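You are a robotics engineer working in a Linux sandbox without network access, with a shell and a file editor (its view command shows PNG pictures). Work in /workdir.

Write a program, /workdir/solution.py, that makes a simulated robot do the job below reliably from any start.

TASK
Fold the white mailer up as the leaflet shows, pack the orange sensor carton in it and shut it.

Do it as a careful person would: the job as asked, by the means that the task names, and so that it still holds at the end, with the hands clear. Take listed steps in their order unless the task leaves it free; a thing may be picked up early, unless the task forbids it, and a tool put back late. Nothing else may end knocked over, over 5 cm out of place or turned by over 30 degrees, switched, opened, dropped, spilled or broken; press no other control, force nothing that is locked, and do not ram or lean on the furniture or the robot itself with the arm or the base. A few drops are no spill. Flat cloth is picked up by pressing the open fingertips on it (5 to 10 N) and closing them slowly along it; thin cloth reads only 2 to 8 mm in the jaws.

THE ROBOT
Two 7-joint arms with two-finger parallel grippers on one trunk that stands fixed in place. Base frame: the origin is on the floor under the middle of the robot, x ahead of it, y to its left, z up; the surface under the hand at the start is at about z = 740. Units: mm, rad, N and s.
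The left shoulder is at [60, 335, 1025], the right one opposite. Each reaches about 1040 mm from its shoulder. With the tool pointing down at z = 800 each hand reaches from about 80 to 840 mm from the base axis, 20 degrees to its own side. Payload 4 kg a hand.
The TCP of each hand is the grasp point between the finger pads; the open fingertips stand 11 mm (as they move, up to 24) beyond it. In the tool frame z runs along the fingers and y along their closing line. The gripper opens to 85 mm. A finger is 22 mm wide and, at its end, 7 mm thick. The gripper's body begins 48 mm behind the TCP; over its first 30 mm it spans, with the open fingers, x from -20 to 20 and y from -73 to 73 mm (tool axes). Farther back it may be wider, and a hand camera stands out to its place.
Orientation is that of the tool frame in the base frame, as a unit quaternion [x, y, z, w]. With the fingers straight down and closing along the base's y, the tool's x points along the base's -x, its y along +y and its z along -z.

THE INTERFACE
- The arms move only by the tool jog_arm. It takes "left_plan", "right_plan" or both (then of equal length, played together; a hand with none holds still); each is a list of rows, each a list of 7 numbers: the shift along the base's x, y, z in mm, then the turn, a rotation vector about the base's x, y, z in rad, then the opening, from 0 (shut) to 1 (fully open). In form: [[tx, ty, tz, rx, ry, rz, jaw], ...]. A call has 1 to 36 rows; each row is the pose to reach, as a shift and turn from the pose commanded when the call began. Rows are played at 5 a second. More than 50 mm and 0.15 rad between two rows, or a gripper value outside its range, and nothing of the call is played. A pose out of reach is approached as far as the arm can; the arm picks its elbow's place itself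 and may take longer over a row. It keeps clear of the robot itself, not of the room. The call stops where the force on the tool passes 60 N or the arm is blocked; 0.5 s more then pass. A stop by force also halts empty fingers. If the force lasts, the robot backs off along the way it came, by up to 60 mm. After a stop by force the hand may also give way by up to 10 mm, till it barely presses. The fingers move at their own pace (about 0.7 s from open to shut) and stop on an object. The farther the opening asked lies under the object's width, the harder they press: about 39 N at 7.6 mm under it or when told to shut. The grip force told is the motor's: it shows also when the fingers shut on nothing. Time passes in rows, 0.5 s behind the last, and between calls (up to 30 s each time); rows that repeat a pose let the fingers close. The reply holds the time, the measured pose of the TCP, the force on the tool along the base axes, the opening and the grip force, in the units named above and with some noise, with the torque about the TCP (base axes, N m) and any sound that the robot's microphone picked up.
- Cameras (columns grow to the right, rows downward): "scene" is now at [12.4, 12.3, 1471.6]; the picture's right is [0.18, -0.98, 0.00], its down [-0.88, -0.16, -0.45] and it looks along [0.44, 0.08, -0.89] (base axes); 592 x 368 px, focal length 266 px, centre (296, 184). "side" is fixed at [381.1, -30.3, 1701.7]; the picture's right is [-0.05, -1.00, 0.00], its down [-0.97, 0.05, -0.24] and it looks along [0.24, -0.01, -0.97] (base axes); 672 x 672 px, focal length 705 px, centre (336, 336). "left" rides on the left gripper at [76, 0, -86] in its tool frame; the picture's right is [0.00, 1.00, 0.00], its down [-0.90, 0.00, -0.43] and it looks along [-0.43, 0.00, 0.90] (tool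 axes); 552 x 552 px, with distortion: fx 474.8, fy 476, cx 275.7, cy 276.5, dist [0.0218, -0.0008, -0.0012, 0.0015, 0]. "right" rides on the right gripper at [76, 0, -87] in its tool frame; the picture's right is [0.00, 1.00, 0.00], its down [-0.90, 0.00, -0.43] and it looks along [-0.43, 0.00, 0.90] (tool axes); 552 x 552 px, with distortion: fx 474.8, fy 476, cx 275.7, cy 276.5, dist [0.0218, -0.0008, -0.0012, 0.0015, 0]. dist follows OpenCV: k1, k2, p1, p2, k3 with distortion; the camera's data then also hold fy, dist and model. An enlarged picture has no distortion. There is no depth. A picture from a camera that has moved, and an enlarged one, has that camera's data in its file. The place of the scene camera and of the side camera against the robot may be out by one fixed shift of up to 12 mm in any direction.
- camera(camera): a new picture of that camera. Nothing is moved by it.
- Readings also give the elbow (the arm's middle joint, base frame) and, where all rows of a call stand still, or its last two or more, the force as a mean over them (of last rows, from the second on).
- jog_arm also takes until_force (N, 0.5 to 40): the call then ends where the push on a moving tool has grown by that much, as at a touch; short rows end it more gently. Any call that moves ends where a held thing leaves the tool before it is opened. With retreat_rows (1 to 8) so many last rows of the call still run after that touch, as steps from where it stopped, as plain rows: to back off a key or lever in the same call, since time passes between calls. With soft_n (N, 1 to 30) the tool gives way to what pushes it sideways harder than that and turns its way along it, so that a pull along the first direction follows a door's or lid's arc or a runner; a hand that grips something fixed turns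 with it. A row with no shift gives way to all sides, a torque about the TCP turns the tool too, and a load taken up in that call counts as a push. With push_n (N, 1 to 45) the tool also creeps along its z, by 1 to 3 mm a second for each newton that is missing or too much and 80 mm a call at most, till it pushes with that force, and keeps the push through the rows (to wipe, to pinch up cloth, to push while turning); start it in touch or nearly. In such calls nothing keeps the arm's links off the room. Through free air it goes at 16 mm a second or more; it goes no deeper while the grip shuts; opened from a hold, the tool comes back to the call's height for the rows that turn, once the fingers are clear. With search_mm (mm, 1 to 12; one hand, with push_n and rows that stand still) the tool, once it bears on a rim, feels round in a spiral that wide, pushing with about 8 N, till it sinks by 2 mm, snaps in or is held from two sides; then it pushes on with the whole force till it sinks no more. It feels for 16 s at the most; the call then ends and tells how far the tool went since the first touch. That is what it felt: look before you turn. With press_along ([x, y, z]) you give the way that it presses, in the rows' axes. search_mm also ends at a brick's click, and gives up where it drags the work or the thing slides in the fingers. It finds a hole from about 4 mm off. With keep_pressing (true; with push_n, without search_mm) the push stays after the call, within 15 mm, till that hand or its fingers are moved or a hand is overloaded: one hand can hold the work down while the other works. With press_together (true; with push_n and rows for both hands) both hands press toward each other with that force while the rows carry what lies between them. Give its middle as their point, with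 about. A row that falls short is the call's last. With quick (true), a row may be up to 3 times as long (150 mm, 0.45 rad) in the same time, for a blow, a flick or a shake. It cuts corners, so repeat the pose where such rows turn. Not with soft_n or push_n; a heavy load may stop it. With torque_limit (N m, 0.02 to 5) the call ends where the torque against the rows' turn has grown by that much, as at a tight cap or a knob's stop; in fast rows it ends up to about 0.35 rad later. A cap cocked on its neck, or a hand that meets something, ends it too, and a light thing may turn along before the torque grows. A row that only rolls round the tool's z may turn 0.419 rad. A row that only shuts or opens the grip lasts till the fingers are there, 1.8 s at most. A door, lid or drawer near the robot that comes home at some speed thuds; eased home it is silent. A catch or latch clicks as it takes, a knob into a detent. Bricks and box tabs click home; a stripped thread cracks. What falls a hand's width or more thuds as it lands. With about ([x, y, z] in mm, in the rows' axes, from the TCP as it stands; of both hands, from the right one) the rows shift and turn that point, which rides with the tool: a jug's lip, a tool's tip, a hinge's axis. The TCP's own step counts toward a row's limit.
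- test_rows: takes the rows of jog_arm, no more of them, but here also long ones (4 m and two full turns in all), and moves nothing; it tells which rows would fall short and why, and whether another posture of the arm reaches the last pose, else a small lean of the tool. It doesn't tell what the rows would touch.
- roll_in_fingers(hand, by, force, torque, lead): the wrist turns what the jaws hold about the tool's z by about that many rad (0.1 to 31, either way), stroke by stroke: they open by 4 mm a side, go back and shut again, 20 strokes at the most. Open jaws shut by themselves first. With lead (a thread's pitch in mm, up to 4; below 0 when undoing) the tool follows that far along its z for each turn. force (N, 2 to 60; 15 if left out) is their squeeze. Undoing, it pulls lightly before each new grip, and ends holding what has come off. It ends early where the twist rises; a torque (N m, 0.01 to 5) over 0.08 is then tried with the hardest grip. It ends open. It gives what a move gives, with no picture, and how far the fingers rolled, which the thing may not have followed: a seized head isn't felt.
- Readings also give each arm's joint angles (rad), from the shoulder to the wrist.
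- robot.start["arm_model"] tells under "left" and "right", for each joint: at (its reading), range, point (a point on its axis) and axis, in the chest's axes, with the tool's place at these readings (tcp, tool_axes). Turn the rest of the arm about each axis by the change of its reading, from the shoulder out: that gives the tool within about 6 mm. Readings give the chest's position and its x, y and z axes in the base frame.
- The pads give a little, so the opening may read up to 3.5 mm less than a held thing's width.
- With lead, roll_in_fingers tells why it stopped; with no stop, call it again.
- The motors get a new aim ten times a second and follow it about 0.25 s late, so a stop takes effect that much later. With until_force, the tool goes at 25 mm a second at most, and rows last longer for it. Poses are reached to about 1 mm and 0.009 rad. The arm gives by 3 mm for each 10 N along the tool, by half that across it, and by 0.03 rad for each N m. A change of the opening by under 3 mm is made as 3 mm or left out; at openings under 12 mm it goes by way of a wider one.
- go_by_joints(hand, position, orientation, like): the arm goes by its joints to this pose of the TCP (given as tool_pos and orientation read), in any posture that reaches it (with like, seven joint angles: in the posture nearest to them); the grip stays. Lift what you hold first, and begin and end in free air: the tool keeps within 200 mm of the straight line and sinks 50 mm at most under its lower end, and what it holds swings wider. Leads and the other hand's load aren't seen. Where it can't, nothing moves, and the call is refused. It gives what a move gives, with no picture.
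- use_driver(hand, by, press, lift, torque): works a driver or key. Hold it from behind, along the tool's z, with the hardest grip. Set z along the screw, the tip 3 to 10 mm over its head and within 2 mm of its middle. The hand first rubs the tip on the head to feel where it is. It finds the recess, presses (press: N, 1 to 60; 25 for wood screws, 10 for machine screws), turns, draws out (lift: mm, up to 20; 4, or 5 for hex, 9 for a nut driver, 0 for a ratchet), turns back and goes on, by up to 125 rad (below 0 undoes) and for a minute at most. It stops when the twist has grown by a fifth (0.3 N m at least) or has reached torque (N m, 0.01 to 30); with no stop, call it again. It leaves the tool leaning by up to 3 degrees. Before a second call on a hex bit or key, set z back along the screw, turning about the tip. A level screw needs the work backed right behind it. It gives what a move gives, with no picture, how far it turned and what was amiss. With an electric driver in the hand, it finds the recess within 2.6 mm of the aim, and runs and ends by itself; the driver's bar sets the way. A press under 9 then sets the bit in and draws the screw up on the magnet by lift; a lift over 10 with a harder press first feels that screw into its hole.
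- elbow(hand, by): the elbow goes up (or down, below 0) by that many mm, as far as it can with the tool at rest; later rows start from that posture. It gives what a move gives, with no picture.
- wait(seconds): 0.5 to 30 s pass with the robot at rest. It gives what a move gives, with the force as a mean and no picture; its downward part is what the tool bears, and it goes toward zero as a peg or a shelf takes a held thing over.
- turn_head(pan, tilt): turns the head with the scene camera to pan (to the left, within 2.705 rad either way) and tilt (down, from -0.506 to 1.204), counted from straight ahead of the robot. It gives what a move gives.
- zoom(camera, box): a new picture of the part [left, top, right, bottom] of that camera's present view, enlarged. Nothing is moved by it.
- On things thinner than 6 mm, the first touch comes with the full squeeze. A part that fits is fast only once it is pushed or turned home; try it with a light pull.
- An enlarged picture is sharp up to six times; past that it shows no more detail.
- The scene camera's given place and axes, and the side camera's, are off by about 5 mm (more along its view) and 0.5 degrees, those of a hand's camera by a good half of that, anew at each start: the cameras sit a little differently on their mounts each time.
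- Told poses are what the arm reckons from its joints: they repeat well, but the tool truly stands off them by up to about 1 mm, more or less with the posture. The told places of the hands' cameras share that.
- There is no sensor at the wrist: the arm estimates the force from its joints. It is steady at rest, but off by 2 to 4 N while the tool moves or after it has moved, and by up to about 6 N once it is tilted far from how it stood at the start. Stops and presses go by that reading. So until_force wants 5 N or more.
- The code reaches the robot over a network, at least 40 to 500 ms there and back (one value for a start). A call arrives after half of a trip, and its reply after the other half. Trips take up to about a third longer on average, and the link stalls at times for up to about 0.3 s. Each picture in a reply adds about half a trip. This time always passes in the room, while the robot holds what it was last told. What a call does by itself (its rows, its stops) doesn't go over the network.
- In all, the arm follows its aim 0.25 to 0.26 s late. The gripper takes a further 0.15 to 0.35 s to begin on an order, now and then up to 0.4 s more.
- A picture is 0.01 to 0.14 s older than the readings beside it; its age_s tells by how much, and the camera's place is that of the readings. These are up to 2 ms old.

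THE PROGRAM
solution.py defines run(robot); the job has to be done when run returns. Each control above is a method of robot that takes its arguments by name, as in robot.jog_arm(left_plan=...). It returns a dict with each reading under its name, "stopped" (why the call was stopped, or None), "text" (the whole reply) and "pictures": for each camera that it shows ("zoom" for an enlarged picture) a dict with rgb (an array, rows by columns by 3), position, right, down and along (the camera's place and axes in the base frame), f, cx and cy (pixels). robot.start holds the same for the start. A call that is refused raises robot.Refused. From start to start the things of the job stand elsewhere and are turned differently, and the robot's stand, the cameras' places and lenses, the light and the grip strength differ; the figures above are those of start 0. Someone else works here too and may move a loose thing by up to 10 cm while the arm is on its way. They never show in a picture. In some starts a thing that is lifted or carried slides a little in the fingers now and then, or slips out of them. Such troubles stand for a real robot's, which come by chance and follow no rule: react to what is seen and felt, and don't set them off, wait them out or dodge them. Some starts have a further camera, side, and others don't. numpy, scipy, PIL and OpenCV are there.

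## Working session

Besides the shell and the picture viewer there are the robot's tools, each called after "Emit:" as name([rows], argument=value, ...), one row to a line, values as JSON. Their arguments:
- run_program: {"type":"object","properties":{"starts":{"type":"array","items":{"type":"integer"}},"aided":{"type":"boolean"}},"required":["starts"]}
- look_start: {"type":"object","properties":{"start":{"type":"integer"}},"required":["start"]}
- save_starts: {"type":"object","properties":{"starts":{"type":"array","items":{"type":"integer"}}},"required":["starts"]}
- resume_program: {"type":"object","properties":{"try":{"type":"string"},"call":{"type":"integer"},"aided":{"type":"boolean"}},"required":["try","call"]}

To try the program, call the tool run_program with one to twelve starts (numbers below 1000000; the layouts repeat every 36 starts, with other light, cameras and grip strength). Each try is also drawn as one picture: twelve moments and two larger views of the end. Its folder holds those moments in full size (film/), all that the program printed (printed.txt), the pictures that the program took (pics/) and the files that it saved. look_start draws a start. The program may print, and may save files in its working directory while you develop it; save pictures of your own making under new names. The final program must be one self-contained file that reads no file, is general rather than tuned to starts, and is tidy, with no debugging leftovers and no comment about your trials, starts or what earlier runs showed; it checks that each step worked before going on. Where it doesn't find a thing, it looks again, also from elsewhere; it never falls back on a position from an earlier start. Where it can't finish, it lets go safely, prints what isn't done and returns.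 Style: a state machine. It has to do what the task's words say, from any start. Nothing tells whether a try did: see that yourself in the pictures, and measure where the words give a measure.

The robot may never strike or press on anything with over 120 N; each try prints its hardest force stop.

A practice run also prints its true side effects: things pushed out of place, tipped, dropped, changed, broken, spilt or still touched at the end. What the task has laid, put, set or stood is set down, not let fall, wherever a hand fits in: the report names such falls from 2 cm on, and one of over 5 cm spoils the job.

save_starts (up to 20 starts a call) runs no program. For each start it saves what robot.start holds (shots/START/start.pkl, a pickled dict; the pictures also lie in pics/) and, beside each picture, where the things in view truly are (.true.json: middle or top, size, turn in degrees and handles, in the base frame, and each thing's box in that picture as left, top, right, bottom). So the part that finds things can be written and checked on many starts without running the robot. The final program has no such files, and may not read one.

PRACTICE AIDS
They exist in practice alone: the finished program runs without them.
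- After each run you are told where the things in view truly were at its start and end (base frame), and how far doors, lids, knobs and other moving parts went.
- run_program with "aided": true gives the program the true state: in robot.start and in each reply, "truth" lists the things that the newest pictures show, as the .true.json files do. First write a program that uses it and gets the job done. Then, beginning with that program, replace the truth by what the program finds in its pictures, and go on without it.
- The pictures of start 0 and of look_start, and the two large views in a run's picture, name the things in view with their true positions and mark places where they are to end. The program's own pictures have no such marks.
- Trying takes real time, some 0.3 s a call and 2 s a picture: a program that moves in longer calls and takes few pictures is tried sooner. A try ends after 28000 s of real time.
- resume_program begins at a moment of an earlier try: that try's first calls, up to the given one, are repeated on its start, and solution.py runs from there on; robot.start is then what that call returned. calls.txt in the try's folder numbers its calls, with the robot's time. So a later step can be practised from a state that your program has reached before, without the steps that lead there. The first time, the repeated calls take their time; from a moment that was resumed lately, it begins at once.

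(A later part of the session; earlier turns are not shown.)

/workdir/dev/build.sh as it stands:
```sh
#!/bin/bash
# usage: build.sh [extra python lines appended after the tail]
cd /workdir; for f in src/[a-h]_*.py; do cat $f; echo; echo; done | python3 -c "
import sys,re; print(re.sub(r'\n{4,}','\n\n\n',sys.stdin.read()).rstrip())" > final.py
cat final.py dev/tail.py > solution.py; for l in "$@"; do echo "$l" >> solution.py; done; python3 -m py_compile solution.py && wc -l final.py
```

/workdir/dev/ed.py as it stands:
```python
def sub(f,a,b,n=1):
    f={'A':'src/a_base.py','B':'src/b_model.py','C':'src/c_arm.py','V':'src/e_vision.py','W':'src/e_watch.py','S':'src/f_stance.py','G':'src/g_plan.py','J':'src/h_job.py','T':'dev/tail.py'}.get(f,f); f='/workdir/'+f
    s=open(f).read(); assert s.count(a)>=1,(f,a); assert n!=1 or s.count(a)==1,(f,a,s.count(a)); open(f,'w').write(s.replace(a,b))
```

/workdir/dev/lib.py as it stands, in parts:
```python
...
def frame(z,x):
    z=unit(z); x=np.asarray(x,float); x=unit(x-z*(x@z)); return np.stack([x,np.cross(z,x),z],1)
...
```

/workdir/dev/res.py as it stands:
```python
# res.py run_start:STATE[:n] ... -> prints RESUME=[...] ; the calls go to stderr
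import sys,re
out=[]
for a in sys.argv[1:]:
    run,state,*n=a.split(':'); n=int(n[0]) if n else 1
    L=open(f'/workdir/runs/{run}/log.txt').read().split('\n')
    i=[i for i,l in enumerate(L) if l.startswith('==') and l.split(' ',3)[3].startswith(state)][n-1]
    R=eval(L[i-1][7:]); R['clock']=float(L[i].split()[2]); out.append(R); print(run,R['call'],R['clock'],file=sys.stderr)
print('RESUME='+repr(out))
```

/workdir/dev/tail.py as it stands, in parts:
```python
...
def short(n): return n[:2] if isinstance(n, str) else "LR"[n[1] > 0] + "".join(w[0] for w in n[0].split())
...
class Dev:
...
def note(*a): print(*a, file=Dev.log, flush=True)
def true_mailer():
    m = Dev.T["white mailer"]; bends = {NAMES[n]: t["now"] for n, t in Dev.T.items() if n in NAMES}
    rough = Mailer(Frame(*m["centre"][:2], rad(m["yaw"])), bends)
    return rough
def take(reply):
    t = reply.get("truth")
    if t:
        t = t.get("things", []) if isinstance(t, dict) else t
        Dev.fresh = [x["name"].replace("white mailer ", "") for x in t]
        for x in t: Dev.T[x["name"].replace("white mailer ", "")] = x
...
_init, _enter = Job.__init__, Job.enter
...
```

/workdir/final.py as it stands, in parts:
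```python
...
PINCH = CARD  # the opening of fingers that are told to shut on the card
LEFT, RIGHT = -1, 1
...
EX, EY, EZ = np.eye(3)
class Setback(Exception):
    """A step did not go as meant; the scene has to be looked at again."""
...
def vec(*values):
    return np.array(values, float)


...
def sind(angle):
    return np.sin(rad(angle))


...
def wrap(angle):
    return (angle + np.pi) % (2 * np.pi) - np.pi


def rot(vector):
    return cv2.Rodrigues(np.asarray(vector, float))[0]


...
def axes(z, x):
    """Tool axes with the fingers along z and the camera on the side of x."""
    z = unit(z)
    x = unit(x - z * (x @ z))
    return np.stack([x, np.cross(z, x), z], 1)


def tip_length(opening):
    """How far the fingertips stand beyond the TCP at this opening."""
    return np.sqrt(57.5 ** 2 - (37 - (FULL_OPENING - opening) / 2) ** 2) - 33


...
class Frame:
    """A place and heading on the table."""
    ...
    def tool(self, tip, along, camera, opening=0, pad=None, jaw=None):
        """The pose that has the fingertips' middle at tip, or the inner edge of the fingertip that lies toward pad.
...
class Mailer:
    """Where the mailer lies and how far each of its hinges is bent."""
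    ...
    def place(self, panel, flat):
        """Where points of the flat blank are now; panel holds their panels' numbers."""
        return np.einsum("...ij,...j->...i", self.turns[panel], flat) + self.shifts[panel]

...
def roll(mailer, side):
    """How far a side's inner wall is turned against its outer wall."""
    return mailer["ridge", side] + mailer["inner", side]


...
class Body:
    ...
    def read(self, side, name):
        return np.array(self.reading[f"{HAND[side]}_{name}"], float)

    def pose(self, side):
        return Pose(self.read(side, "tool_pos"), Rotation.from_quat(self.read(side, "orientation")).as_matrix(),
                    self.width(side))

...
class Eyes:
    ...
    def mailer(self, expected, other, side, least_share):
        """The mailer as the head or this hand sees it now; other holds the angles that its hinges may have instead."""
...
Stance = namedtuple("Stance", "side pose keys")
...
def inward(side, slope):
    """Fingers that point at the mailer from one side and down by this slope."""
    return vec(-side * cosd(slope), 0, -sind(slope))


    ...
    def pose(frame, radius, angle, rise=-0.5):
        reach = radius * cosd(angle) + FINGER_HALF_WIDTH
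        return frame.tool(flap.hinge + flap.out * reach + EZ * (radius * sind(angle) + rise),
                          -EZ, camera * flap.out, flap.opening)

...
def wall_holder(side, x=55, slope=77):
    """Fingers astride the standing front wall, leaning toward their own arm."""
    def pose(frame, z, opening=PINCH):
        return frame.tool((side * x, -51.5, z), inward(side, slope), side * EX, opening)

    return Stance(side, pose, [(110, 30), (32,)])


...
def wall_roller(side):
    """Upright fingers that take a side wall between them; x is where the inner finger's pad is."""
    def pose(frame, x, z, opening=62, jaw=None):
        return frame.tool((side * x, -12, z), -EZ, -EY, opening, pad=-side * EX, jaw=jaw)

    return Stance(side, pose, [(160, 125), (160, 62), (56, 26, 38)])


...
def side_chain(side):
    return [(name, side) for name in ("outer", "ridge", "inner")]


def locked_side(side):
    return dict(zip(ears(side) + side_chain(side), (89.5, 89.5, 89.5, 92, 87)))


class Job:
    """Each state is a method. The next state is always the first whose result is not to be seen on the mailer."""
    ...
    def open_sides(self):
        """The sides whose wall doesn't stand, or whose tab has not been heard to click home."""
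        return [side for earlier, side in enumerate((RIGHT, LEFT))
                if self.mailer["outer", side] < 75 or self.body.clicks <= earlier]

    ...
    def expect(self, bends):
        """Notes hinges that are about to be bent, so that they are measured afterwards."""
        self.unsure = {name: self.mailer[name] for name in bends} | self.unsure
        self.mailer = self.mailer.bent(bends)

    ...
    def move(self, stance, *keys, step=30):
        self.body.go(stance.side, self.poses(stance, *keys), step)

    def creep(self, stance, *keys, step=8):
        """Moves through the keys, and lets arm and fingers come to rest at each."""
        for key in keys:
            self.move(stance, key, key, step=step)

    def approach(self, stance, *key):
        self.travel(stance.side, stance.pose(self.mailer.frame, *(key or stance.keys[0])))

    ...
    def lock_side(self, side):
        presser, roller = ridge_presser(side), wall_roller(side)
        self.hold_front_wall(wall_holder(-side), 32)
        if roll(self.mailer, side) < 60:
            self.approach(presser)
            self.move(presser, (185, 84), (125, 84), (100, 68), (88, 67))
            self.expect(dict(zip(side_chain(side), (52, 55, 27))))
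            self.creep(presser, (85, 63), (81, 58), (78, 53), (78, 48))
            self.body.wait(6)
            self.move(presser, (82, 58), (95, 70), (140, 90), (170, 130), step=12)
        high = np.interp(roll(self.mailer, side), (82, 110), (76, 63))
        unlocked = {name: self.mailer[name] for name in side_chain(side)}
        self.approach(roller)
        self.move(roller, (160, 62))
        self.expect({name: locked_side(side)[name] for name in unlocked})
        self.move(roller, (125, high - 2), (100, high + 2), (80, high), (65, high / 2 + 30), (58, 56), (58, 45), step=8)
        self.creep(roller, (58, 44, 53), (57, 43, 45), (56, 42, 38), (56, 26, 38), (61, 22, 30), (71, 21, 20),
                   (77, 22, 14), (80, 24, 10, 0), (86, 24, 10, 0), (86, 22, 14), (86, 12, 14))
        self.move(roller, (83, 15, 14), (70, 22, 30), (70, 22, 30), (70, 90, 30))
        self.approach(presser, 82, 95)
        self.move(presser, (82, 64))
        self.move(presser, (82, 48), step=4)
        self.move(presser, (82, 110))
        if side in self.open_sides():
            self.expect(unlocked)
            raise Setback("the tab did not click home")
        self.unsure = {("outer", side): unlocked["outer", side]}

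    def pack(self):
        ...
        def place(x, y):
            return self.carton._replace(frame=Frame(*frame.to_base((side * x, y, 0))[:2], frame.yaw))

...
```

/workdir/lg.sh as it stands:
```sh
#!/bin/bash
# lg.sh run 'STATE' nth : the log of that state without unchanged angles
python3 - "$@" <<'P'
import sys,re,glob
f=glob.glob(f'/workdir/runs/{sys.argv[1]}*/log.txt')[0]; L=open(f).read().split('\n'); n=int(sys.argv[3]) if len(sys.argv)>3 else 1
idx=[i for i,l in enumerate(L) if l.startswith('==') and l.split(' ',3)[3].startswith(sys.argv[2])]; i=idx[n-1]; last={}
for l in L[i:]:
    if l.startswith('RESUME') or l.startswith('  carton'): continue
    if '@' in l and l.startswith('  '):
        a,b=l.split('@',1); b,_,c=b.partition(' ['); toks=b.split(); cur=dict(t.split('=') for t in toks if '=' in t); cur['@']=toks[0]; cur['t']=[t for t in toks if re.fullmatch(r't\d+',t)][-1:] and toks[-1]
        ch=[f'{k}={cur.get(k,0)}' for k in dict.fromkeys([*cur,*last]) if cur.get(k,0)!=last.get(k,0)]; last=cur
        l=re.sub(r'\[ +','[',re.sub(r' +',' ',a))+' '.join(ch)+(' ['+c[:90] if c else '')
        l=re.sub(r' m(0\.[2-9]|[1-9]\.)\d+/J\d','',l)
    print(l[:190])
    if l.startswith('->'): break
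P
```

```bash
cd /workdir && cat > t19.py <<'P'
import sys,re,glob
def g(l,k):
    m=re.search(r' '+k+r'=(-?\d+)',l); return int(m.group(1)) if m else 0
for f in sorted(sum((glob.glob(p) for p in sys.argv[1:]),[])):
    L=open(f).read().split('\n')
    for i,l in enumerate(L):
        if l.startswith('==') and 'LOCK_SIDE' in l:
            S='R' if l.endswith(' 1') else 'L'; rows=[]
            for m in L[i+1:]:
                if m.startswith('=='): break
                if '@' in m and 'glance' not in m: rows.append(m)
            W=[re.search(S+r'\((\S+) (\S+) (\S+)\|(\S+)\)',m).groups() for m in rows]
            k=[j for j,w in enumerate(W) if 7<float(w[3])<11]
            if not k: continue
            k=k[0]; out=[]
            for j in range(k-1,min(k+5,len(rows))):
                m=rows[j]; t=re.search(r' t(\d+)',m).group(1)
                out.append(f"{g(m,S+'r')}/{g(m,S+'i')}"+(f"t{t}" if t!='0' else '')+f"z{int(float(W[j][2]))}"+('*' if 'click' in m else ''))
            late=any('click' in m for m in rows[k+5:])
            print(f.split('/')[-2 if 'runs' in f else -1].replace('log_','').replace('.txt',''),S,f"f{g(rows[k],'fr')} b{g(rows[k],'ba')}",*out,'LATE'*late, 'FAIL'*(not any('click' in m for m in rows)))
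P
python3 t19.py 'data/log_057_*.txt' 'runs/065_*/log.txt'
```

```text
057_109 R f90 b88 78/92z0 69/111z-2 69/111z-4 76/104z-1 83/98z1* 82/97z-2  
057_109 L f90 b89 74/99z-2 79/101z0 79/101z0 79/101z0 80/100z1* 84/96z2  
057_110 R f90 b90 79/90z0 70/110t1z-3 70/110t1z-5 74/106t1z1 83/98z4* 82/97z0  
057_110 L f90 b91 75/96z-4 70/110t1z-1 70/110t1z-4 71/109t1z0 82/98z4* 81/98z1  
057_118 R f90 b88 75/96z1 70/110z-3 70/110z-5 75/105z0 82/98z2* 82/97z-1  
057_118 L f90 b89 77/93z-1 70/110z-1 69/111z-4 75/105z2 83/98z3* 83/97z2  
057_119 R f90 b89 82/85z1 70/110z1 70/110z0 76/105z3 84/96z5* 84/95z2  
057_119 L f90 b89 80/89z-1 70/110z-1 70/110t1z-4 72/108z-2 83/98z4* 82/97z-1  
057_126 R f90 b90 79/90z1 69/111z0 69/111z-2 75/105z2 82/99z3* 81/98z2  
057_126 L f90 b89 77/94z-2 70/110t1z0 70/111t1z0 70/110t1z0 80/100z7 80/99z-2*  
057_131 R f90 b89 80/88z2 71/109z0 71/110t1z-3 76/104z1 84/97z4* 83/96z1  
057_131 L f90 b89 83/83z1 70/110z0 70/110t1z-1 72/108z2 82/98z5* 82/98z2  
057_132 R f91 b88 76/95z0 71/109t1z-1 71/109t1z-2 74/106t1z2 83/97z5* 82/97z2  
057_132 L f90 b89 82/86z-1 69/111z-3 69/111z-4 73/107z0 82/98z2* 82/97z-1  
057_134 R f90 b88 79/90z-3 70/110z-5 70/110z-6 72/108z-1 83/97z3* 82/97z-1  
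057_134 L f90 b89 84/82z1 70/110z2 70/110z0 77/104z2 84/97z3* 83/96z0  
057_137 R f90 b88 82/85z-4 70/111z-2 69/111z-3 75/105z-2 83/98z0* 82/97z-1  
057_137 L f90 b88 80/88z0 69/111z0 69/111z-1 77/104z1 83/98z2* 82/97z0  
057_138 R f90 b89 79/90z0 70/110z-4 70/110z-5 72/108z-1 82/98z4* 82/98z0  
057_138 L f90 b89 81/87z0 71/110t1z1 71/110t1z0 74/106z3 83/97z6* 82/97z1  
057_139 R f90 b89 77/92z1 70/110z-2 70/110z-4 73/108z0 83/98z2* 82/97z0  
057_139 L f90 b89 77/93z1 70/110t1z2 69/111t1z1 75/105z3 83/98z5* 82/97z0  
057_140 R f90 b89 76/95z0 69/111z-3 69/112z-5 74/106z0 83/98z3* 82/97z0  
057_140 L f90 b89 78/92z0 70/110t1z-2 70/110t1z-4 73/108z1 83/98z4* 82/97z1  
065_start156 R f90 b88 80/88z0 69/111z-3 69/111t1z-5 74/107z0 82/98z3* 82/97z-1  
065_start156 L f90 b89 73/100z1 69/111z-3 69/111z-4 71/109z0 82/99z2* 81/98z0  
065_start157 R f90 b89 84/82z-1 70/110t1z-3 70/110t1z-5 73/107z-2 83/98z2* 82/97z-1  
065_start157 L f90 b89 80/88z2 71/109t1z-1 71/109t1z-4 72/108z0 83/98z4* 82/97z0  
065_start158 R f90 b89 79/90z-1 71/109t1z-2 71/109t1z-3 73/107z-2 83/98z2* 82/97z0  
065_start158 L f90 b89 79/90z-1 70/110t1z-2 70/110t1z-4 71/109t1z0 81/99z4* 81/98z1  
065_start159 R f90 b88 83/84z-1 69/111z-2 69/111z-3 76/104z0 83/97z3* 83/96z-2  
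065_start159 L f90 b89 74/98z-1 70/110t1z-5 70/110t1z-4 73/107z-2 83/98z2* 82/97z0  
065_start160 R f90 b88 88/77z3 73/108t1z2 72/108t1z2 79/101z3 84/97z4* 83/96z0  
065_start160 L f90 b89 78/91z2 72/109z-1 71/109z-3 75/105z1 83/97z2* 83/97z0  
065_start161 R f91 b87 78/91z-1 70/110t1z-3 70/110t1z-4 74/106t1z0 83/98z2* 82/97z-1  
065_start161 L f90 b89 78/91z0 70/110z-2 70/110t1z-1 74/107z1 82/98z4* 81/98z0  
065_start162 R f91 b88 75/96z1 69/111t1z0 69/111t1z-4 73/107t1z0 82/98z5* 82/97z1  
065_start162 L f89 b89 70/109z0 71/109z0 71/109z-1 76/104z0 83/98z2* 82/97z0  
065_start163 R f90 b88 90/74z0 70/110z0 70/110z-1 78/102z1 84/96z4* 84/96z-2  
065_start163 L f90 b89 81/87z1 70/110z0 70/110t1z0 73/107t1z0 82/98z4* 82/98z1  
065_start164 R f90 b87 76/95z-1 70/110z-5 70/110z-7 71/109z-3 82/99z4* 81/98z0  
065_start164 L f90 b89 82/86z-2 69/111z-1 69/111t1z-2 77/104z-1 83/98z2* 82/97z-2  
065_start165 R f92 b89 83/84z0 70/111t2z-1 69/111t2z-2 69/111t2z-1 69/111t1z2 55/64z-1  FAIL
065_start166 R f90 b89 80/88z-1 72/109z-2 71/109z-4 78/103z-3 84/97z1* 83/96z-3  
065_start166 L f90 b89 81/87z0 71/109z-3 71/109z-4 74/106z0 82/98z1* 82/98z0  
065_start167 R f90 b87 82/85z-1 70/110z-1 70/110z-2 73/107z-1 83/98z2* 82/97z0  
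065_start167 L f90 b89 80/88z-2 70/110t1z-2 70/110t1z-2 73/108z-1 82/98z1* 82/97z-2  
```

```bash
cd /workdir && cat > dev/fine.py <<'P'
def show(m, names=None):
    return "@%.1f,%.1f,%.1f " % (*m.frame.place[:2], deg(wrap(m.frame.yaw))) + " ".join(f"{short(n)}={v:.1f}" for n, v in m.bends.items() if abs(v) > 1.5) + " T=%.1f Z=%.1f" % (Dev.T["white mailer"]["tilt"], Dev.T["white mailer"]["centre"][2]) if Dev.T else ""
P
R=$(python3 dev/res.py "065_start165:LOCK_SIDE 1"); dev/build.sh "$R" "$(cat dev/fine.py)" 'STOP="LOCK_SIDE -1"' 'MOST_TRIES=1'
```

```text
1916 final.py065_start165 269 614.0
```

Emit:
resume_program(try="runs/065_start165", call=269, aided=true)

```text
start 165: the program ran to its end; ended at 693 s after 40 calls; force stops 0; side effects: none; picture: runs/066_start165/film.png
truly, at the start (base frame, mm): white mailer middle [607.0, -163.0, 741.0], turned -79.0 degrees; orange sensor carton middle [477.0, 64.0, 754.0], turned -38.0 degrees; white mailer inside top [611.0, -162.0, 743.0], turned -79.0 degrees; white mailer right front ear middle [551.0, -283.0, 741.0], turned to -0.0 degrees (shut 90.0, open 0.0); white mailer right wall top middle [635.0, -307.0, 741.0], turned to -0.0 degrees (shut 90.0, open 0.0); white mailer right inner wall middle [641.0, -337.0, 741.0], turned to -0.0 degrees (shut 90.0, open 0.0); white mailer right outer wall middle [629.0, -277.0, 741.0], turned to -0.0 degrees (shut 90.0, open 0.0); white mailer front wall middle [529.0, -178.0, 741.0], turned to 0.0 degrees (shut 90.0, open 0.0); white mailer right back ear middle [703.0, -253.0, 741.0], turned to 0.0 degrees (shut 90.0, open 0.0); white mailer back wall middle [684.0, -148.0, 741.0], turned to -0.0 degrees (shut 90.0, open 0.0);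 white mailer left front ear middle [510.0, -73.0, 741.0], turned to -0.0 degrees (shut 90.0, open 0.0); white mailer left inner wall middle [573.0, 11.0, 741.0], turned to -0.0 degrees (shut 90.0, open 0.0); white mailer right lid wing middle [779.0, -228.0, 741.0], turned to 0.0 degrees (shut 90.0, open 0.0); white mailer left wall top middle [578.0, -19.0, 741.0], turned to -0.0 degrees (shut 90.0, open 0.0); white mailer left outer wall middle [584.0, -49.0, 741.0], turned to -0.0 degrees (shut 90.0, open 0.0); white mailer lid middle [760.0, -133.0, 741.0], turned to -0.0 degrees (shut 90.0, open 0.0)
truly, at the end (base frame, mm): white mailer middle [436.0, -21.0, 741.0], turned -91.0 degrees; orange sensor carton middle [655.0, 90.0, 754.0], turned -23.0 degrees; white mailer inside top [440.0, -21.0, 743.0], turned -91.0 degrees; white mailer right lid wing middle [489.0, -118.0, 847.0], turned to 0.3 degrees (shut 90.0, open 0.0); white mailer left inner wall middle [437.0, 116.0, 813.0], turned to 24.3 degrees (shut 90.0, open 0.0); white mailer right wall top middle [435.0, -106.0, 796.0], turned to 93.8 degrees (shut 90.0, open 0.0); white mailer left lid wing middle [491.0, 76.0, 847.0], turned to 0.4 degrees (shut 90.0, open 0.0); white mailer left wall top middle [437.0, 107.0, 785.0], turned to 1.3 degrees (shut 90.0, open 0.0); white mailer right outer wall middle [435.0, -109.0, 769.0], turned to 89.5 degrees (shut 90.0, open 0.0); white mailer right front ear middle [406.0, -105.0, 768.0], turned to 89.4 degrees (shut 90.0, open 0.0); white mailer right inner wall middle [435.0, -102.0, 769.0], turned to 85.5 degrees (shut 90.0, open 0.0); white mailer right back ear middle [465.0, -106.0, 768.0], turned to 89.4 degrees (shut 90.0, open 0.0); white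 mailer tuck flap middle [491.0, -21.0, 920.0], turned to 4.4 degrees (shut 90.0, open 0.0); white mailer left outer wall middle [437.0, 86.0, 762.0], turned to 48.1 degrees (shut 90.0, open 0.0); white mailer lid middle [490.0, -21.0, 846.0], turned to -0.3 degrees (shut 90.0, open 0.0); white mailer left front ear middle [408.0, 64.0, 768.0], turned to 90.6 degrees (shut 90.0, open 0.0)
truly, parts that move: white mailer right front ear turns from 90 (shut) to 0 (open) degrees: -0 at the start, -49.9 to 172 on the way, 89.4 at the end; white mailer right wall top turns from 90 (shut) to 0 (open) degrees: -0 at the start, -2.3 to 94.7 on the way, 93.8 at the end; white mailer right inner wall turns from 90 (shut) to 0 (open) degrees: -0 at the start, -0 to 109.1 on the way, 85.5 at the end; white mailer right outer wall turns from 90 (shut) to 0 (open) degrees: -0 at the start, -0 to 90.6 on the way, 89.5 at the end; white mailer front wall turns from 90 (shut) to 0 (open) degrees: 0 at the start, 0 to 154.1 on the way, 89.9 at the end; white mailer right back ear turns from 90 (shut) to 0 (open) degrees: 0 at the start, -41.6 to 172 on the way, 89.4 at the end; white mailer back wall turns from 90 (shut) to 0 (open) degrees: -0 at the start, -0 to 151.7 on the way, 88.5 at the end; white mailer left front ear turns from 90 (shut) to 0 (open) degrees: -0 at the start, -49.9 to 172 on the way, 90.6 at the end
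t=691 LOCK_SIDE -1 {} @436.0,-21.0,-91.0 fr=89.9 ba=88.5 tu=4.4 Lfe=90.6 Lbe=90.7 Lo=48.1 Li=24.3 Rfe=89.4 Rbe=89.4 Ro=89.5 Rr=93.8 Ri=85.5 T=0.0 Z=741.0
```

```bash
cd /workdir && cat > dev/x1.py <<'P'
def run(robot):
    Dev.log = open("log.txt", "w"); take(robot.start); job = Job.__new__(Job); Dev.job = job; _init(job, robot); body = job.body
    p = body.pose(RIGHT); tip = p.at + p.axes[:, 2] * tip_length(p.jaw); y = -p.axes[:, 0]; yaw = np.arctan2(y[1], y[0]) - np.pi / 2
    o = tip - rot(EZ * yaw) @ vec(*TIP); job.mailer = Mailer(Frame(o[0], o[1], yaw)); note("== 0 0 X", job.mailer.frame.place)
    roller = wall_roller(RIGHT); body.aim[RIGHT] = roller.pose(job.mailer.frame, *AIM)
    def shot():
        take(robot.camera(camera="scene")); note("   S", show(true_mailer()))
    shot()
    for key in KEYS:
        job.creep(roller, key); note("   key", key)
P
dev/build.sh "$(cat dev/fine.py)" "$(cat dev/x1.py)" 'TIP=(86,-12,23); AIM=(80,24,10,0); KEYS=[(86,24,10,0),(86,22,14),(86,12,14),(80,24,14),(80,24,10,0),(86,21,10,0),(86,21,14),(86,12,14)]'
```

```text
1916 final.py
```

Emit:
resume_program(try="runs/065_start165", call=293, aided=true)

```text
start 165: the program ran to its end; ended at 677 s after 9 calls; force stops 0; side effects: mailer front is still touched; mailer right inner is still touched; picture: runs/067_start165/film.png
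truly, at the start (base frame, mm): white mailer middle [607.0, -163.0, 741.0], turned -79.0 degrees; orange sensor carton middle [477.0, 64.0, 754.0], turned -38.0 degrees; white mailer inside top [611.0, -162.0, 743.0], turned -79.0 degrees; white mailer right front ear middle [551.0, -283.0, 741.0], turned to -0.0 degrees (shut 90.0, open 0.0); white mailer right wall top middle [635.0, -307.0, 741.0], turned to -0.0 degrees (shut 90.0, open 0.0); white mailer right inner wall middle [641.0, -337.0, 741.0], turned to -0.0 degrees (shut 90.0, open 0.0); white mailer right outer wall middle [629.0, -277.0, 741.0], turned to -0.0 degrees (shut 90.0, open 0.0); white mailer front wall middle [529.0, -178.0, 741.0], turned to 0.0 degrees (shut 90.0, open 0.0); white mailer right back ear middle [703.0, -253.0, 741.0], turned to 0.0 degrees (shut 90.0, open 0.0); white mailer back wall middle [684.0, -148.0, 741.0], turned to -0.0 degrees (shut 90.0, open 0.0); white mailer left front ear middle [510.0, -73.0, 741.0], turned to -0.0 degrees (shut 90.0, open 0.0); white mailer left inner wall middle [573.0, 11.0, 741.0], turned to -0.0 degrees (shut 90.0, open 0.0); white mailer right lid wing middle [779.0, -228.0, 741.0], turned to 0.0 degrees (shut 90.0, open 0.0); white mailer left wall top middle [578.0, -19.0, 741.0], turned to -0.0 degrees (shut 90.0, open 0.0); white mailer left outer wall middle [584.0, -49.0, 741.0], turned to -0.0 degrees (shut 90.0, open 0.0); white mailer lid middle [760.0, -133.0, 741.0], turned to -0.0 degrees (shut 90.0, open 0.0)
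truly, at the end (base frame, mm): white mailer middle [437.0, -21.0, 742.0], turned -91.0 degrees; orange sensor carton middle [655.0, 90.0, 754.0], turned -23.0 degrees; white mailer inside top [441.0, -21.0, 743.0], turned -91.0 degrees; white mailer right outer wall middle [435.0, -109.0, 769.0], turned to 89.6 degrees (shut 90.0, open 0.0); white mailer right inner wall middle [436.0, -103.0, 771.0], turned to 98.0 degrees (shut 90.0, open 0.0); white mailer right front ear middle [406.0, -105.0, 768.0], turned to 89.4 degrees (shut 90.0, open 0.0); white mailer right wall top middle [435.0, -106.0, 797.0], turned to 82.4 degrees (shut 90.0, open 0.0); white mailer right back ear middle [465.0, -106.0, 768.0], turned to 89.4 degrees (shut 90.0, open 0.0); white mailer left front ear middle [409.0, 64.0, 768.0], turned to 90.6 degrees (shut 90.0, open 0.0); white mailer front wall middle [385.0, -20.0, 769.0], turned to 89.8 degrees (shut 90.0, open 0.0); white mailer left outer wall middle [438.0, 86.0, 762.0], turned to 48.1 degrees (shut 90.0, open 0.0); white mailer left wall top middle [438.0, 107.0, 785.0], turned to 1.3 degrees (shut 90.0, open 0.0); white mailer left back ear middle [468.0, 63.0, 768.0], turned to 90.7 degrees (shut 90.0, open 0.0); white mailer left inner wall middle [438.0, 116.0, 813.0], turned to 24.3 degrees (shut 90.0, open 0.0); white mailer right lid wing middle [489.0, -118.0, 847.0], turned to 0.3 degrees (shut 90.0, open 0.0); white mailer back wall middle [489.0, -21.0, 769.0], turned to 88.6 degrees (shut 90.0, open 0.0)
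truly, parts that move: white mailer right front ear turns from 90 (shut) to 0 (open) degrees: -0 at the start, -0 to 93.6 on the way, 89.4 at the end; white mailer right wall top turns from 90 (shut) to 0 (open) degrees: -0 at the start, -0 to 94.7 on the way, 82.4 at the end; white mailer right inner wall turns from 90 (shut) to 0 (open) degrees: -0 at the start, -0 to 111.1 on the way, 98 at the end; white mailer right outer wall turns from 90 (shut) to 0 (open) degrees: -0 at the start, -0 to 90.6 on the way, 89.6 at the end; white mailer front wall turns from 90 (shut) to 0 (open) degrees: 0 at the start, 0 to 91.6 on the way, 89.8 at the end; white mailer right back ear turns from 90 (shut) to 0 (open) degrees: 0 at the start, 0 to 100.7 on the way, 89.4 at the end; white mailer back wall turns from 90 (shut) to 0 (open) degrees: -0 at the start, -0 to 88.9 on the way, 88.6 at the end; white mailer left front ear turns from 90 (shut) to 0 (open) degrees: -0 at the start, -0 to 90.6 on the way, 90.6 at the end
```

```bash
cd /workdir && ./lg.sh 066_start165 "LOCK_SIDE 1" | sed -n 4,34p;  ./lg.sh 067_start165 X
```

```text
 274 625 L(0 -0 0|2.9) R(0 0 -0|30.1) l[-55 -51 32] fr=89.9 ba=86.4 Lo=48.1 Rbe=90.5 Ro=47.6 Z=742.0 @=435.0,-18.0,-90.0
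 275 627 L(-3 4 23|3.2) R(0 0 -0|30.1) l[-55 -50 32] fr=90.4 ba=86.3
  glance err 1.1,0.7,-0.2 {} share 0.93 views 1 cpu 0.1
 277 631 L(-3 4 24|2.9) R(1 -2 0|0.0) r[185 -10 130] Ri=26.0 @=435.0,-19.0,-90.0
 278 633 L(-2 3 22|2.9) R(0 -5 2|0.0) r[90 -9 68] fr=90.3 Rfe=92.4 Rbe=92.8 Ro=90.6 Rr=14.1 Ri=51.9
 279 634 L(-2 4 22|2.9) R(1 -4 4|0.0) r[85 -9 65] fr=90.2 Rr=16.4 Ri=68.1 Z=741.0
 280 635 L(-2 4 22|2.9) R(1 -5 10|0.0) r[81 -9 62] Rfe=92.7 Rbe=93.0 Rr=47.1 Ri=46.2
 281 636 L(-2 4 22|2.9) R(1 -6 11|0.0) r[78 -9 58] Rr=86.0 Ri=30.2
 282 637 L(-2 4 22|2.9) R(-2 -7 20|0.0) r[78 -9 57] Rfe=93.7 Rbe=93.8 Rr=94.0 Ri=28.3
 283 644 L(-2 3 21|2.9) R(-2 -6 21|0.0) fr=90.1 Rfe=93.9 Rbe=94.0 Rr=94.7 Ri=28.2
 284 647 L(-2 3 21|2.9) R(-1 -1 -1|0.0) r[170 -10 131] Li=24.3 Ro=52.1 Rr=55.1 Ri=28.3 Z=742.0
 285 651 L(-2 3 20|2.9) R(0 -1 -1|62.4) r[190 -11 124] ba=86.2 Ri=28.2 @=436.0,-19.0,-90.0
 286 653 L(-2 2 21|2.9) R(1 -1 -0|62.4) r[190 -12 62] fr=90.0 Rfe=90.1 Rbe=90.7
 287 658 L(-2 2 21|2.9) R(-0 0 7|63.7) r[87 -12 48] m0.19/J7 fr=89.9 ba=86.3 Rbe=91.1 Ro=74.5 Rr=55.2 Ri=64.5 Z=741.0
 288 659 L(-1 2 21|2.9) R(-1 0 5|53.6) r[82 -11 47] m0.17/J7 ba=87.0 Rbe=96.5 Ro=77.4 Rr=53.1 Ri=67.4
 289 660 L(-2 2 21|2.9) R(-1 -0 5|46.7) r[78 -12 46] m0.16/J7 ba=87.6 Rbe=99.2 Ro=78.9 Rr=52.8 Ri=68.1
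 290 661 L(-1 2 21|2.9) R(0 -1 1|37.6) r[75 -12 43] m0.14/J7 ba=88.5 Rbe=91.1 Ro=86.8 Rr=71.6 Ri=50.8 Z=742.0 ['stopped in row 2 (right hand): the held thing left the tool; the commanded pos
 291 662 L(-1 2 21|2.9) R(1 -0 -0|38.1) r[75 -12 42] m0.14/J7 Rbe=90.7 Ro=86.4 Rr=73.2 Ri=50.4 @=436.0,-20.0,-90.0
 292 663 L(-1 2 22|2.9) R(0 1 0|38.1) r[75 -13 26] m0.16/J7 fr=89.8 Rfe=89.2 Rbe=89.4 Ro=87.2 Rr=85.7 Ri=54.2
 293 665 L(-1 2 20|2.9) R(1 -1 2|30.4) r[76 -12 22] m0.17/J7 Rfe=89.4 Ro=89.3 Rr=87.5 Ri=61.0
 294 666 L(-2 2 21|2.9) R(1 -1 -0|19.2) r[82 -12 21] fr=90.1 Ro=89.1 Rr=84.5 Ri=80.6
 295 667 L(-2 3 22|2.9) R(-0 2 -2|16.8) r[83 -12 22] fr=89.9 ba=88.4 Ro=88.9 Rr=80.2 Ri=87.9 Z=741.0 ['stopped in row 2 (right hand): the held thing left the tool; the commanded pose is now 
 296 668 L(-2 3 22|2.9) R(-1 2 -1|16.8) r[83 -12 22] Rr=80.1 Ri=88.2
 297 670 L(-2 2 22|3.2) R(0 -3 -4|9.1) r[86 -12 23] m0.19/J7 fr=90.1 Rfe=89.6 Rbe=89.6 Ro=90.1 Rr=71.1 Ri=109.0 Z=742.0
 298 671 L(-2 1 21|2.9) R(-0 5 -5|9.6) r[87 -12 23] fr=90.2 Rfe=89.5 Rbe=89.5 Ro=89.9 Rr=71.0 Ri=109.1 @=436.0,-21.0,-90.0
 299 672 L(-1 1 21|2.9) R(-1 3 -2|14.4) r[90 -12 23] fr=90.1 Rr=72.3 Ri=107.8
 300 674 L(-1 0 21|2.9) R(0 3 1|14.1) r[90 -11 14] fr=89.9 ba=88.5 Rfe=89.4 Rbe=89.4 Ro=89.6 Rr=82.4 Ri=98.0 ['heard: click']
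 301 676 L(-1 1 20|2.9) R(1 -1 -2|30.1) r[85 -12 90] m0.11/J7 Ro=89.5 Rr=81.9 Ri=97.2
 302 680 L(-2 0 23|2.9) R(-1 0 -2|0.0) r[82 -10 95] Lbe=90.7
 303 681 L(-2 0 22|2.9) R(1 -0 0|0.0) r[82 -9 64] 
 304 682 L(-1 0 22|2.9) R(-5 -1 21|0.0) r[81 -10 57] Rfe=90.0 Rbe=90.0 Ro=90.5 Rr=93.7 Ri=85.6 Z=741.0 @=437.0,-21.0,-90.0
== 0 0 X [435.1 -19.2  -1.6]
 S fr=91.6 ba=88.8 Lfe=90.6 Lbe=90.8 Lo=48.1 Li=24.3 Rfe=89.5 Rbe=89.5 Ro=90.0 Rr=69.4 Ri=110.6 T=2.0 Z=743.0 @=437.0,-20.0,-90.0 t=[]
 1 668 L(-2 -0 21|3.2) R(1 6 -0|9.1) r[86 -12 23] Rr=69.0 Ri=111.1 @=437.0,-20.0,-91.0 t=t2
   key (86, 24, 10, 0)
 2 669 L(-1 -0 21|3.2) R(1 4 -0|15.2) r[90 -12 23] Rr=68.9
   key (86, 22, 14)
 3 671 L(-1 0 23|3.2) R(2 3 2|15.2) r[90 -11 14] fr=91.5 T=1.0 t=t1
   key (86, 12, 14)
 4 672 L(-1 1 23|2.9) R(0 0 0|14.7) r[86 -12 24] m0.19/J7 fr=91.2 ba=88.7 Rfe=89.4 Rbe=89.4 Ro=89.4 Rr=71.8 Ri=102.2
   key (80, 24, 14)
 5 674 L(-1 0 22|2.9) R(1 -3 0|9.1) r[86 -12 24] m0.18/J7 fr=91.0 Rfe=89.6 Rbe=89.6 Ro=90.1 Rr=69.6 Ri=110.4
   key (80, 24, 10, 0)
 6 674 L(-1 0 22|2.9) R(1 5 5|9.1) r[87 -12 24] m0.19/J7 Rfe=89.5 Rbe=89.5 Ro=90.0 Rr=69.5 Ri=110.6 Z=742.0
   key (86, 21, 10, 0)
 7 676 L(-1 -0 22|2.9) R(1 4 1|15.2) r[90 -12 22] fr=90.1 ba=88.6 Lbe=90.7 Ro=89.7 Rr=78.0 Ri=102.3 T=0.0 @=437.0,-21.0,-91.0 t=t0
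   key (86, 21, 14)
 8 677 L(-1 -0 22|2.9) R(1 4 2|15.2) r[90 -11 13] fr=89.8 Rfe=89.4 Rbe=89.4 Ro=89.6 Rr=82.4 Ri=98.0 ['heard: click']
   key (86, 12, 14)
```

```bash
cd /workdir && python3 - <<'P'
exec(open('dev/ed.py').read())
sub('S','''    """Fingers astride the standing front wall, leaning toward their own arm."""
    def pose(frame, z, opening=PINCH):
        return frame.tool((side * x, -51.5, z), inward(side, slope), side * EX, opening)
''','''    """Fingers astride the front wall, leaning toward their own arm; they keep it from leaning in on the side walls."""
    def pose(frame, z, opening=PINCH):
        return frame.tool((side * x, -51.5 - z * sind(1.5), z), inward(side, slope) + EY * sind(1.5), side * EX, opening)
''')
sub('S','''    """Upright fingers that take a side wall between them; x is where the inner finger's pad is."""
    def pose(frame, x, z, opening=62, jaw=None):
        return frame.tool((side * x, -12, z), -EZ, -EY, opening, pad=-side * EX, jaw=jaw)

    return Stance(side, pose, [(160, 125), (160, 62), (56, 26, 38)])
''','''    """Fingers that take a side wall between them; x and z are the inner pad's, and a lean lowers the outer one."""
    def pose(frame, x, z, opening=62, lean=0, jaw=None):
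        return frame.tool((side * x, -12, z), inward(side, 90 - lean), -EY, opening, pad=-side * EX, jaw=jaw)

    return Stance(side, pose, [(160, 135, 62, 25), (160, 70, 62, 25), (56, 26, 38)])
''')
sub('J','''        high = np.interp(roll(self.mailer, side), (82, 110), (76, 63))
        unlocked = {name: self.mailer[name] for name in side_chain(side)}
        self.approach(roller)
        self.move(roller, (160, 62))
        self.expect({name: locked_side(side)[name] for name in unlocked})
        self.move(roller, (125, high - 2), (100, high + 2), (80, high), (65, high / 2 + 30), (58, 56), (58, 45), step=8)
        self.creep(roller, (58, 44, 53), (57, 43, 45), (56, 42, 38), (56, 26, 38), (61, 22, 30), (71, 21, 20),
                   (77, 22, 14), (80, 24, 10, 0), (86, 24, 10, 0), (86, 22, 14), (86, 12, 14))
        self.move(roller, (83, 15, 14), (70, 22, 30), (70, 22, 30), (70, 90, 30))
        self.approach(presser, 82, 95)
        self.move(presser, (82, 64))
        self.move(presser, (82, 48), step=4)
        self.move(presser, (82, 110))
        if side in self.open_sides():
            self.expect(unlocked)
            raise Setback("the tab did not click home")
        self.unsure = {("outer", side): unlocked["outer", side]}
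''','''        sprung = dict(zip(side_chain(side), (52, 55, 64)))
        self.approach(roller)
        self.move(roller, (160, 74, 62, 25))
        self.expect(sprung)
        self.move(roller, (100, 76, 62, 25), (80, 74, 62, 25), (58, 64, 62, 25), step=8)
        self.creep(roller, (58, 60, 52, 20), (58, 45, 50), (57, 43, 45), (56, 42, 38), (56, 26, 38), (61, 22, 30), (71, 21, 20))
        clicks = self.body.clicks
        for _ in range(3):  # pinch the walls together, press the mailer flat, then ease off and stroke the tab down
            self.creep(roller, (77, 22, 14), (80, 24, 10, 0, 0), (86, 21, 10, 0, 0), (86, 21, 14), (86, 12, 14))
            if self.body.clicks > clicks:
                break
        self.move(roller, (83, 15, 14), (70, 22, 30), (70, 22, 30), (70, 90, 30))
        if self.body.clicks == clicks:
            raise Setback("the tab did not click home")
        self.approach(presser, 82, 95)
        self.move(presser, (82, 64))
        self.move(presser, (82, 48), step=4)
        self.move(presser, (82, 110))
        self.expect(locked_side(side))
        self.unsure = {("outer", side): sprung["outer", side]}
''')
P
dev/build.sh; python3 dev/dry2.py fine 0 21 | grep "LOCK\|PACK\|SETB\|GIVE" | cut -c1-400
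```

```text
1919 final.py
  SETBACK LOCK_SIDE (1,) the tab did not click home
590 LOCK_SIDE(1,) r-link/(inner1):-1.2 r-black/lid:1.1 r-black/tuck:-1.1 r-link/(ridge1):-0.4
  SETBACK LOCK_SIDE (1,) the tab did not click home
649 LOCK_SIDE(1,) r-black/lid:1.1 r-black/tuck:-1.1 r-link/(inner1):-1.2 r-link/(ridge1):-0.4
  SETBACK LOCK_SIDE (1,) the tab did not click home
709 LOCK_SIDE(1,) r-black/lid:1.1 r-black/tuck:-1.1 r-link/(inner1):-1.2 r-link/(ridge1):-0.4
GIVE UP State.LOCK_SIDE (1,)
  SETBACK LOCK_SIDE (1,) the tab did not click home
626 LOCK_SIDE(1,) r-link/(inner1):-1.2 r-black/lid:1.1 r-black/tuck:-1.1 r-link/(ridge1):-0.4
  SETBACK LOCK_SIDE (1,) the tab did not click home
686 LOCK_SIDE(1,) r-black/lid:1.1 r-black/tuck:-1.1 r-link/(inner1):-1.2 r-link/(ridge1):-0.4
  SETBACK LOCK_SIDE (1,) the tab did not click home
745 LOCK_SIDE(1,) r-black/lid:1.1 r-black/tuck:-1.1 r-link/(inner1):-1.2 r-link/(ridge1):-0.4
GIVE UP State.LOCK_SIDE (1,)
```

```bash
cd /workdir; ls; cat dev/dry2.py; wc -l src/*
```

```text
__pycache__
data
dev
dry.py
final.py
geo.py
keep.sh
lay.py
lay2.py
lg.sh
mont.py
new_st.txt
o1.txt
o2.txt
old_st.txt
pics
rect.py
runs
shots
solution.py
src
start0
summ.py
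t1.py
t10.py
t11.py
t12.py
t13.py
t14.py
t15.py
t16.py
t17.py
t18.py
t19.py
t2.py
t3.py
t4.py
t5.py
t6.py
t7.py
t8.py
t9.py
v1.py
v2.py
v3.py
exec(open('/workdir/dev/off.py').read())
import sys,functools
from scipy.spatial import cKDTree
A=vec; tip_len=tip_length
src=open('/workdir/dev/coll.py').read(); exec(src[src.index('def boxpts'):src.index('def handpts')])
def handpts(p): return {k:v[::2]@p.axes.T+p.at for k,v in hand(round(p.jaw)).items()}
DENSE=vec(*[(x,y,1.5) for x in np.arange(-207,207,3) for y in np.arange(-107,255,3)]); DENSE=DENSE[panel_at(DENSE)>=0]; DP=panel_at(DENSE); PN=list(PANELS)
class Fake:
    class Refused(Exception): pass
    def __init__(s,st):
        s.arms=mkarms(st['arm_model']); s.t=0; s.seen={}; s.free=False; s.job=None; s.last=None
        s.S={k:[Pose(np.array(st[HAND[k]+'_tool_pos']),Rotation.from_quat(st[HAND[k]+'_orientation']).as_matrix(),85),np.array(st[HAND[k]+'_joint angles'])] for k in SIDES}
        s.start=dict(st,**s.reply())
    def reply(s):
        r=dict(clock=s.t,stopped=None,text='')
        for k,(p,q) in s.S.items():
            h=HAND[k]; r.update({h+'_tool_pos':p.at,h+'_orientation':Rotation.from_matrix(p.axes).as_quat(),h+'_gripper_width':p.jaw,h+'_ft_force':np.zeros(3),h+'_joint angles':q})
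        return r
    def note(s,k,v): s.seen[k]=min(s.seen.get(k,1e9),v)
    def jog_arm(s,left_plan=None,right_plan=None,**kw):
        W={k:p for k,p in((LEFT,left_plan),(RIGHT,right_plan)) if p}; S0={k:s.S[k][0] for k in W}; m=s.job.mailer
        if m is not s.last: s.last=m; s.tree=cKDTree(m.place(DP,DENSE))
        for i in range(len(next(iter(W.values())))):
            s.t+=0.2
            for k in W:
                r=W[k][i]; p=Pose(S0[k].at+r[:3],rot(r[3:6])@S0[k].axes,r[6]*FULL_OPENING); h=HAND[k][0]
                assert np.linalg.norm(p.at-s.S[k][0].at)<50 and np.linalg.norm(rotvec(p.axes@s.S[k][0].axes.T))<0.15
                q=s.arms[k].follow(p,s.S[k][1])
                if q is None: s.note(h+'-NOIK'+'t'*s.free,0); q=s.arms[k].reach(p,s.S[k][1]); q=s.S[k][1] if q is None else q
                g=np.minimum(q-s.arms[k].limits[:,0],s.arms[k].limits[:,1]-q)
                if g.min()<0.08: s.note(h+'-J%d'%(g.argmin()+1),g.min())
                s.S[k]=[p,q]
                if FINE:
                  for n,P in handpts(p).items():
                    if not s.free and n in('pad','backing'): continue
                    d,j=s.tree.query(P,distance_upper_bound=7); a=d.argmin()
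                    if d[a]<7: s.note(f"{h}{'T'*s.free}-{n}/{PN[DP[j[a]]]}",d[a]-1.5)
                    if P[:,2].min()<TABLE_Z+4: s.note(f'{h}-{n}/table',P[:,2].min()-TABLE_Z)
                g=s.job.planner.table.room(hand_balls(p))
                if g<5: s.note(h+'-leaflet'+'t'*s.free,g); DBG and print(h,s.free,round(g),p.at,p.axes[:,2])
            g=ball_gap(*[s.arms[k].balls(s.S[k][1],s.S[k][0]) for k in SIDES])
            if g<0:
                a,b=[np.concatenate(list(handpts(s.S[k][0]).values()))[::2] for k in SIDES]; d=cKDTree(a).query(b,distance_upper_bound=30)[0].min()
                s.note('balls',g)
                if d<15: s.note('HANDS'+'t'*s.free,d)
        s.t+=0.8; return s.reply()
    def wait(s,seconds): s.t+=seconds+0.3; return s.reply()
Eyes.mailer=Eyes.glance=lambda self,m,*a:m
Eyes.check_under_hand=lambda *a:None
_lock=Job.lock_side
def lock(self,side): self.body.clicks+=1; _lock(self,side)
Job.lock_side=lock
Eyes.carton=lambda self,m,c,s=None:c
Job.check_grip=lambda *a:None
_travel=Body.travel
def travel(self,*a,**k):
    self.robot.free=True
    try: _travel(self,*a,**k)
    finally: self.robot.free=False
Body.travel=travel
DBG=os.environ.get('DBG')
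maps=pickle.load(open('/workdir/data/maps.pkl','rb')); FINE=sys.argv[1]=='fine'
for s in map(int,sys.argv[2:]):
    st=pickle.load(open(f'/workdir/shots/{s}/start.pkl','rb')); mp,cp,td=maps[s]; t=Table.__new__(Table); t.__dict__.update(td)
    r=Fake(st); j=r.job=Job(r); j.mailer=Mailer(Frame(*mp)); j.carton=Carton(Frame(*cp),CARTON); P=j.planner=Planner(j.body.arms,t)
    j.eyes.hand=LEFT; j.withdraw(); mid=j.mailer.frame.to_base(PIVOT); side=LEFT if mid[1]>0 else RIGHT
    for c in (-EY,EX,EY): j.travel(side,P.viewpoint(side,mid,c,60,205))
    j.withdraw(); print(f'--- {s}',r.seen); r.seen={}
    a=P.wall_station(); j.stations=a,P.side_station(a); j.first_flap=P.first_flap(j.mailer,a); j.from_busy=P.busy_area(j.mailer,j.first_flap,*j.stations); t0=time.time()
    while pend:=list(j.pending()):
        state,part=pend[0]; j.tries[state,part]+=1
        if j.tries[state,part]>3: print('GIVE UP',state,part); break
        try: j.enter(state,part)
        except Setback as e: print('  SETBACK',state.name,part,e)
        if state not in(State.WITHDRAW,State.INSPECT): name=state.name+str(part)
        if state is State.INSPECT:
            if FINE or r.seen: print(f'{r.t:.0f}',name,' '.join(f'{k}:{v:.1f}' for k,v in r.seen.items()).replace("'",'').replace(', ',''),flush=True)
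            r.seen={}
    print('stations',[f.place for f in j.stations]);print('end',round(r.t),'cpu',round(time.time()-t0))
  117 src/a_base.py
  138 src/b_model.py
  244 src/c_arm.py
  385 src/e_vision.py
   97 src/e_watch.py
  187 src/f_stance.py
  214 src/g_plan.py
  533 src/h_job.py
 1915 total
```

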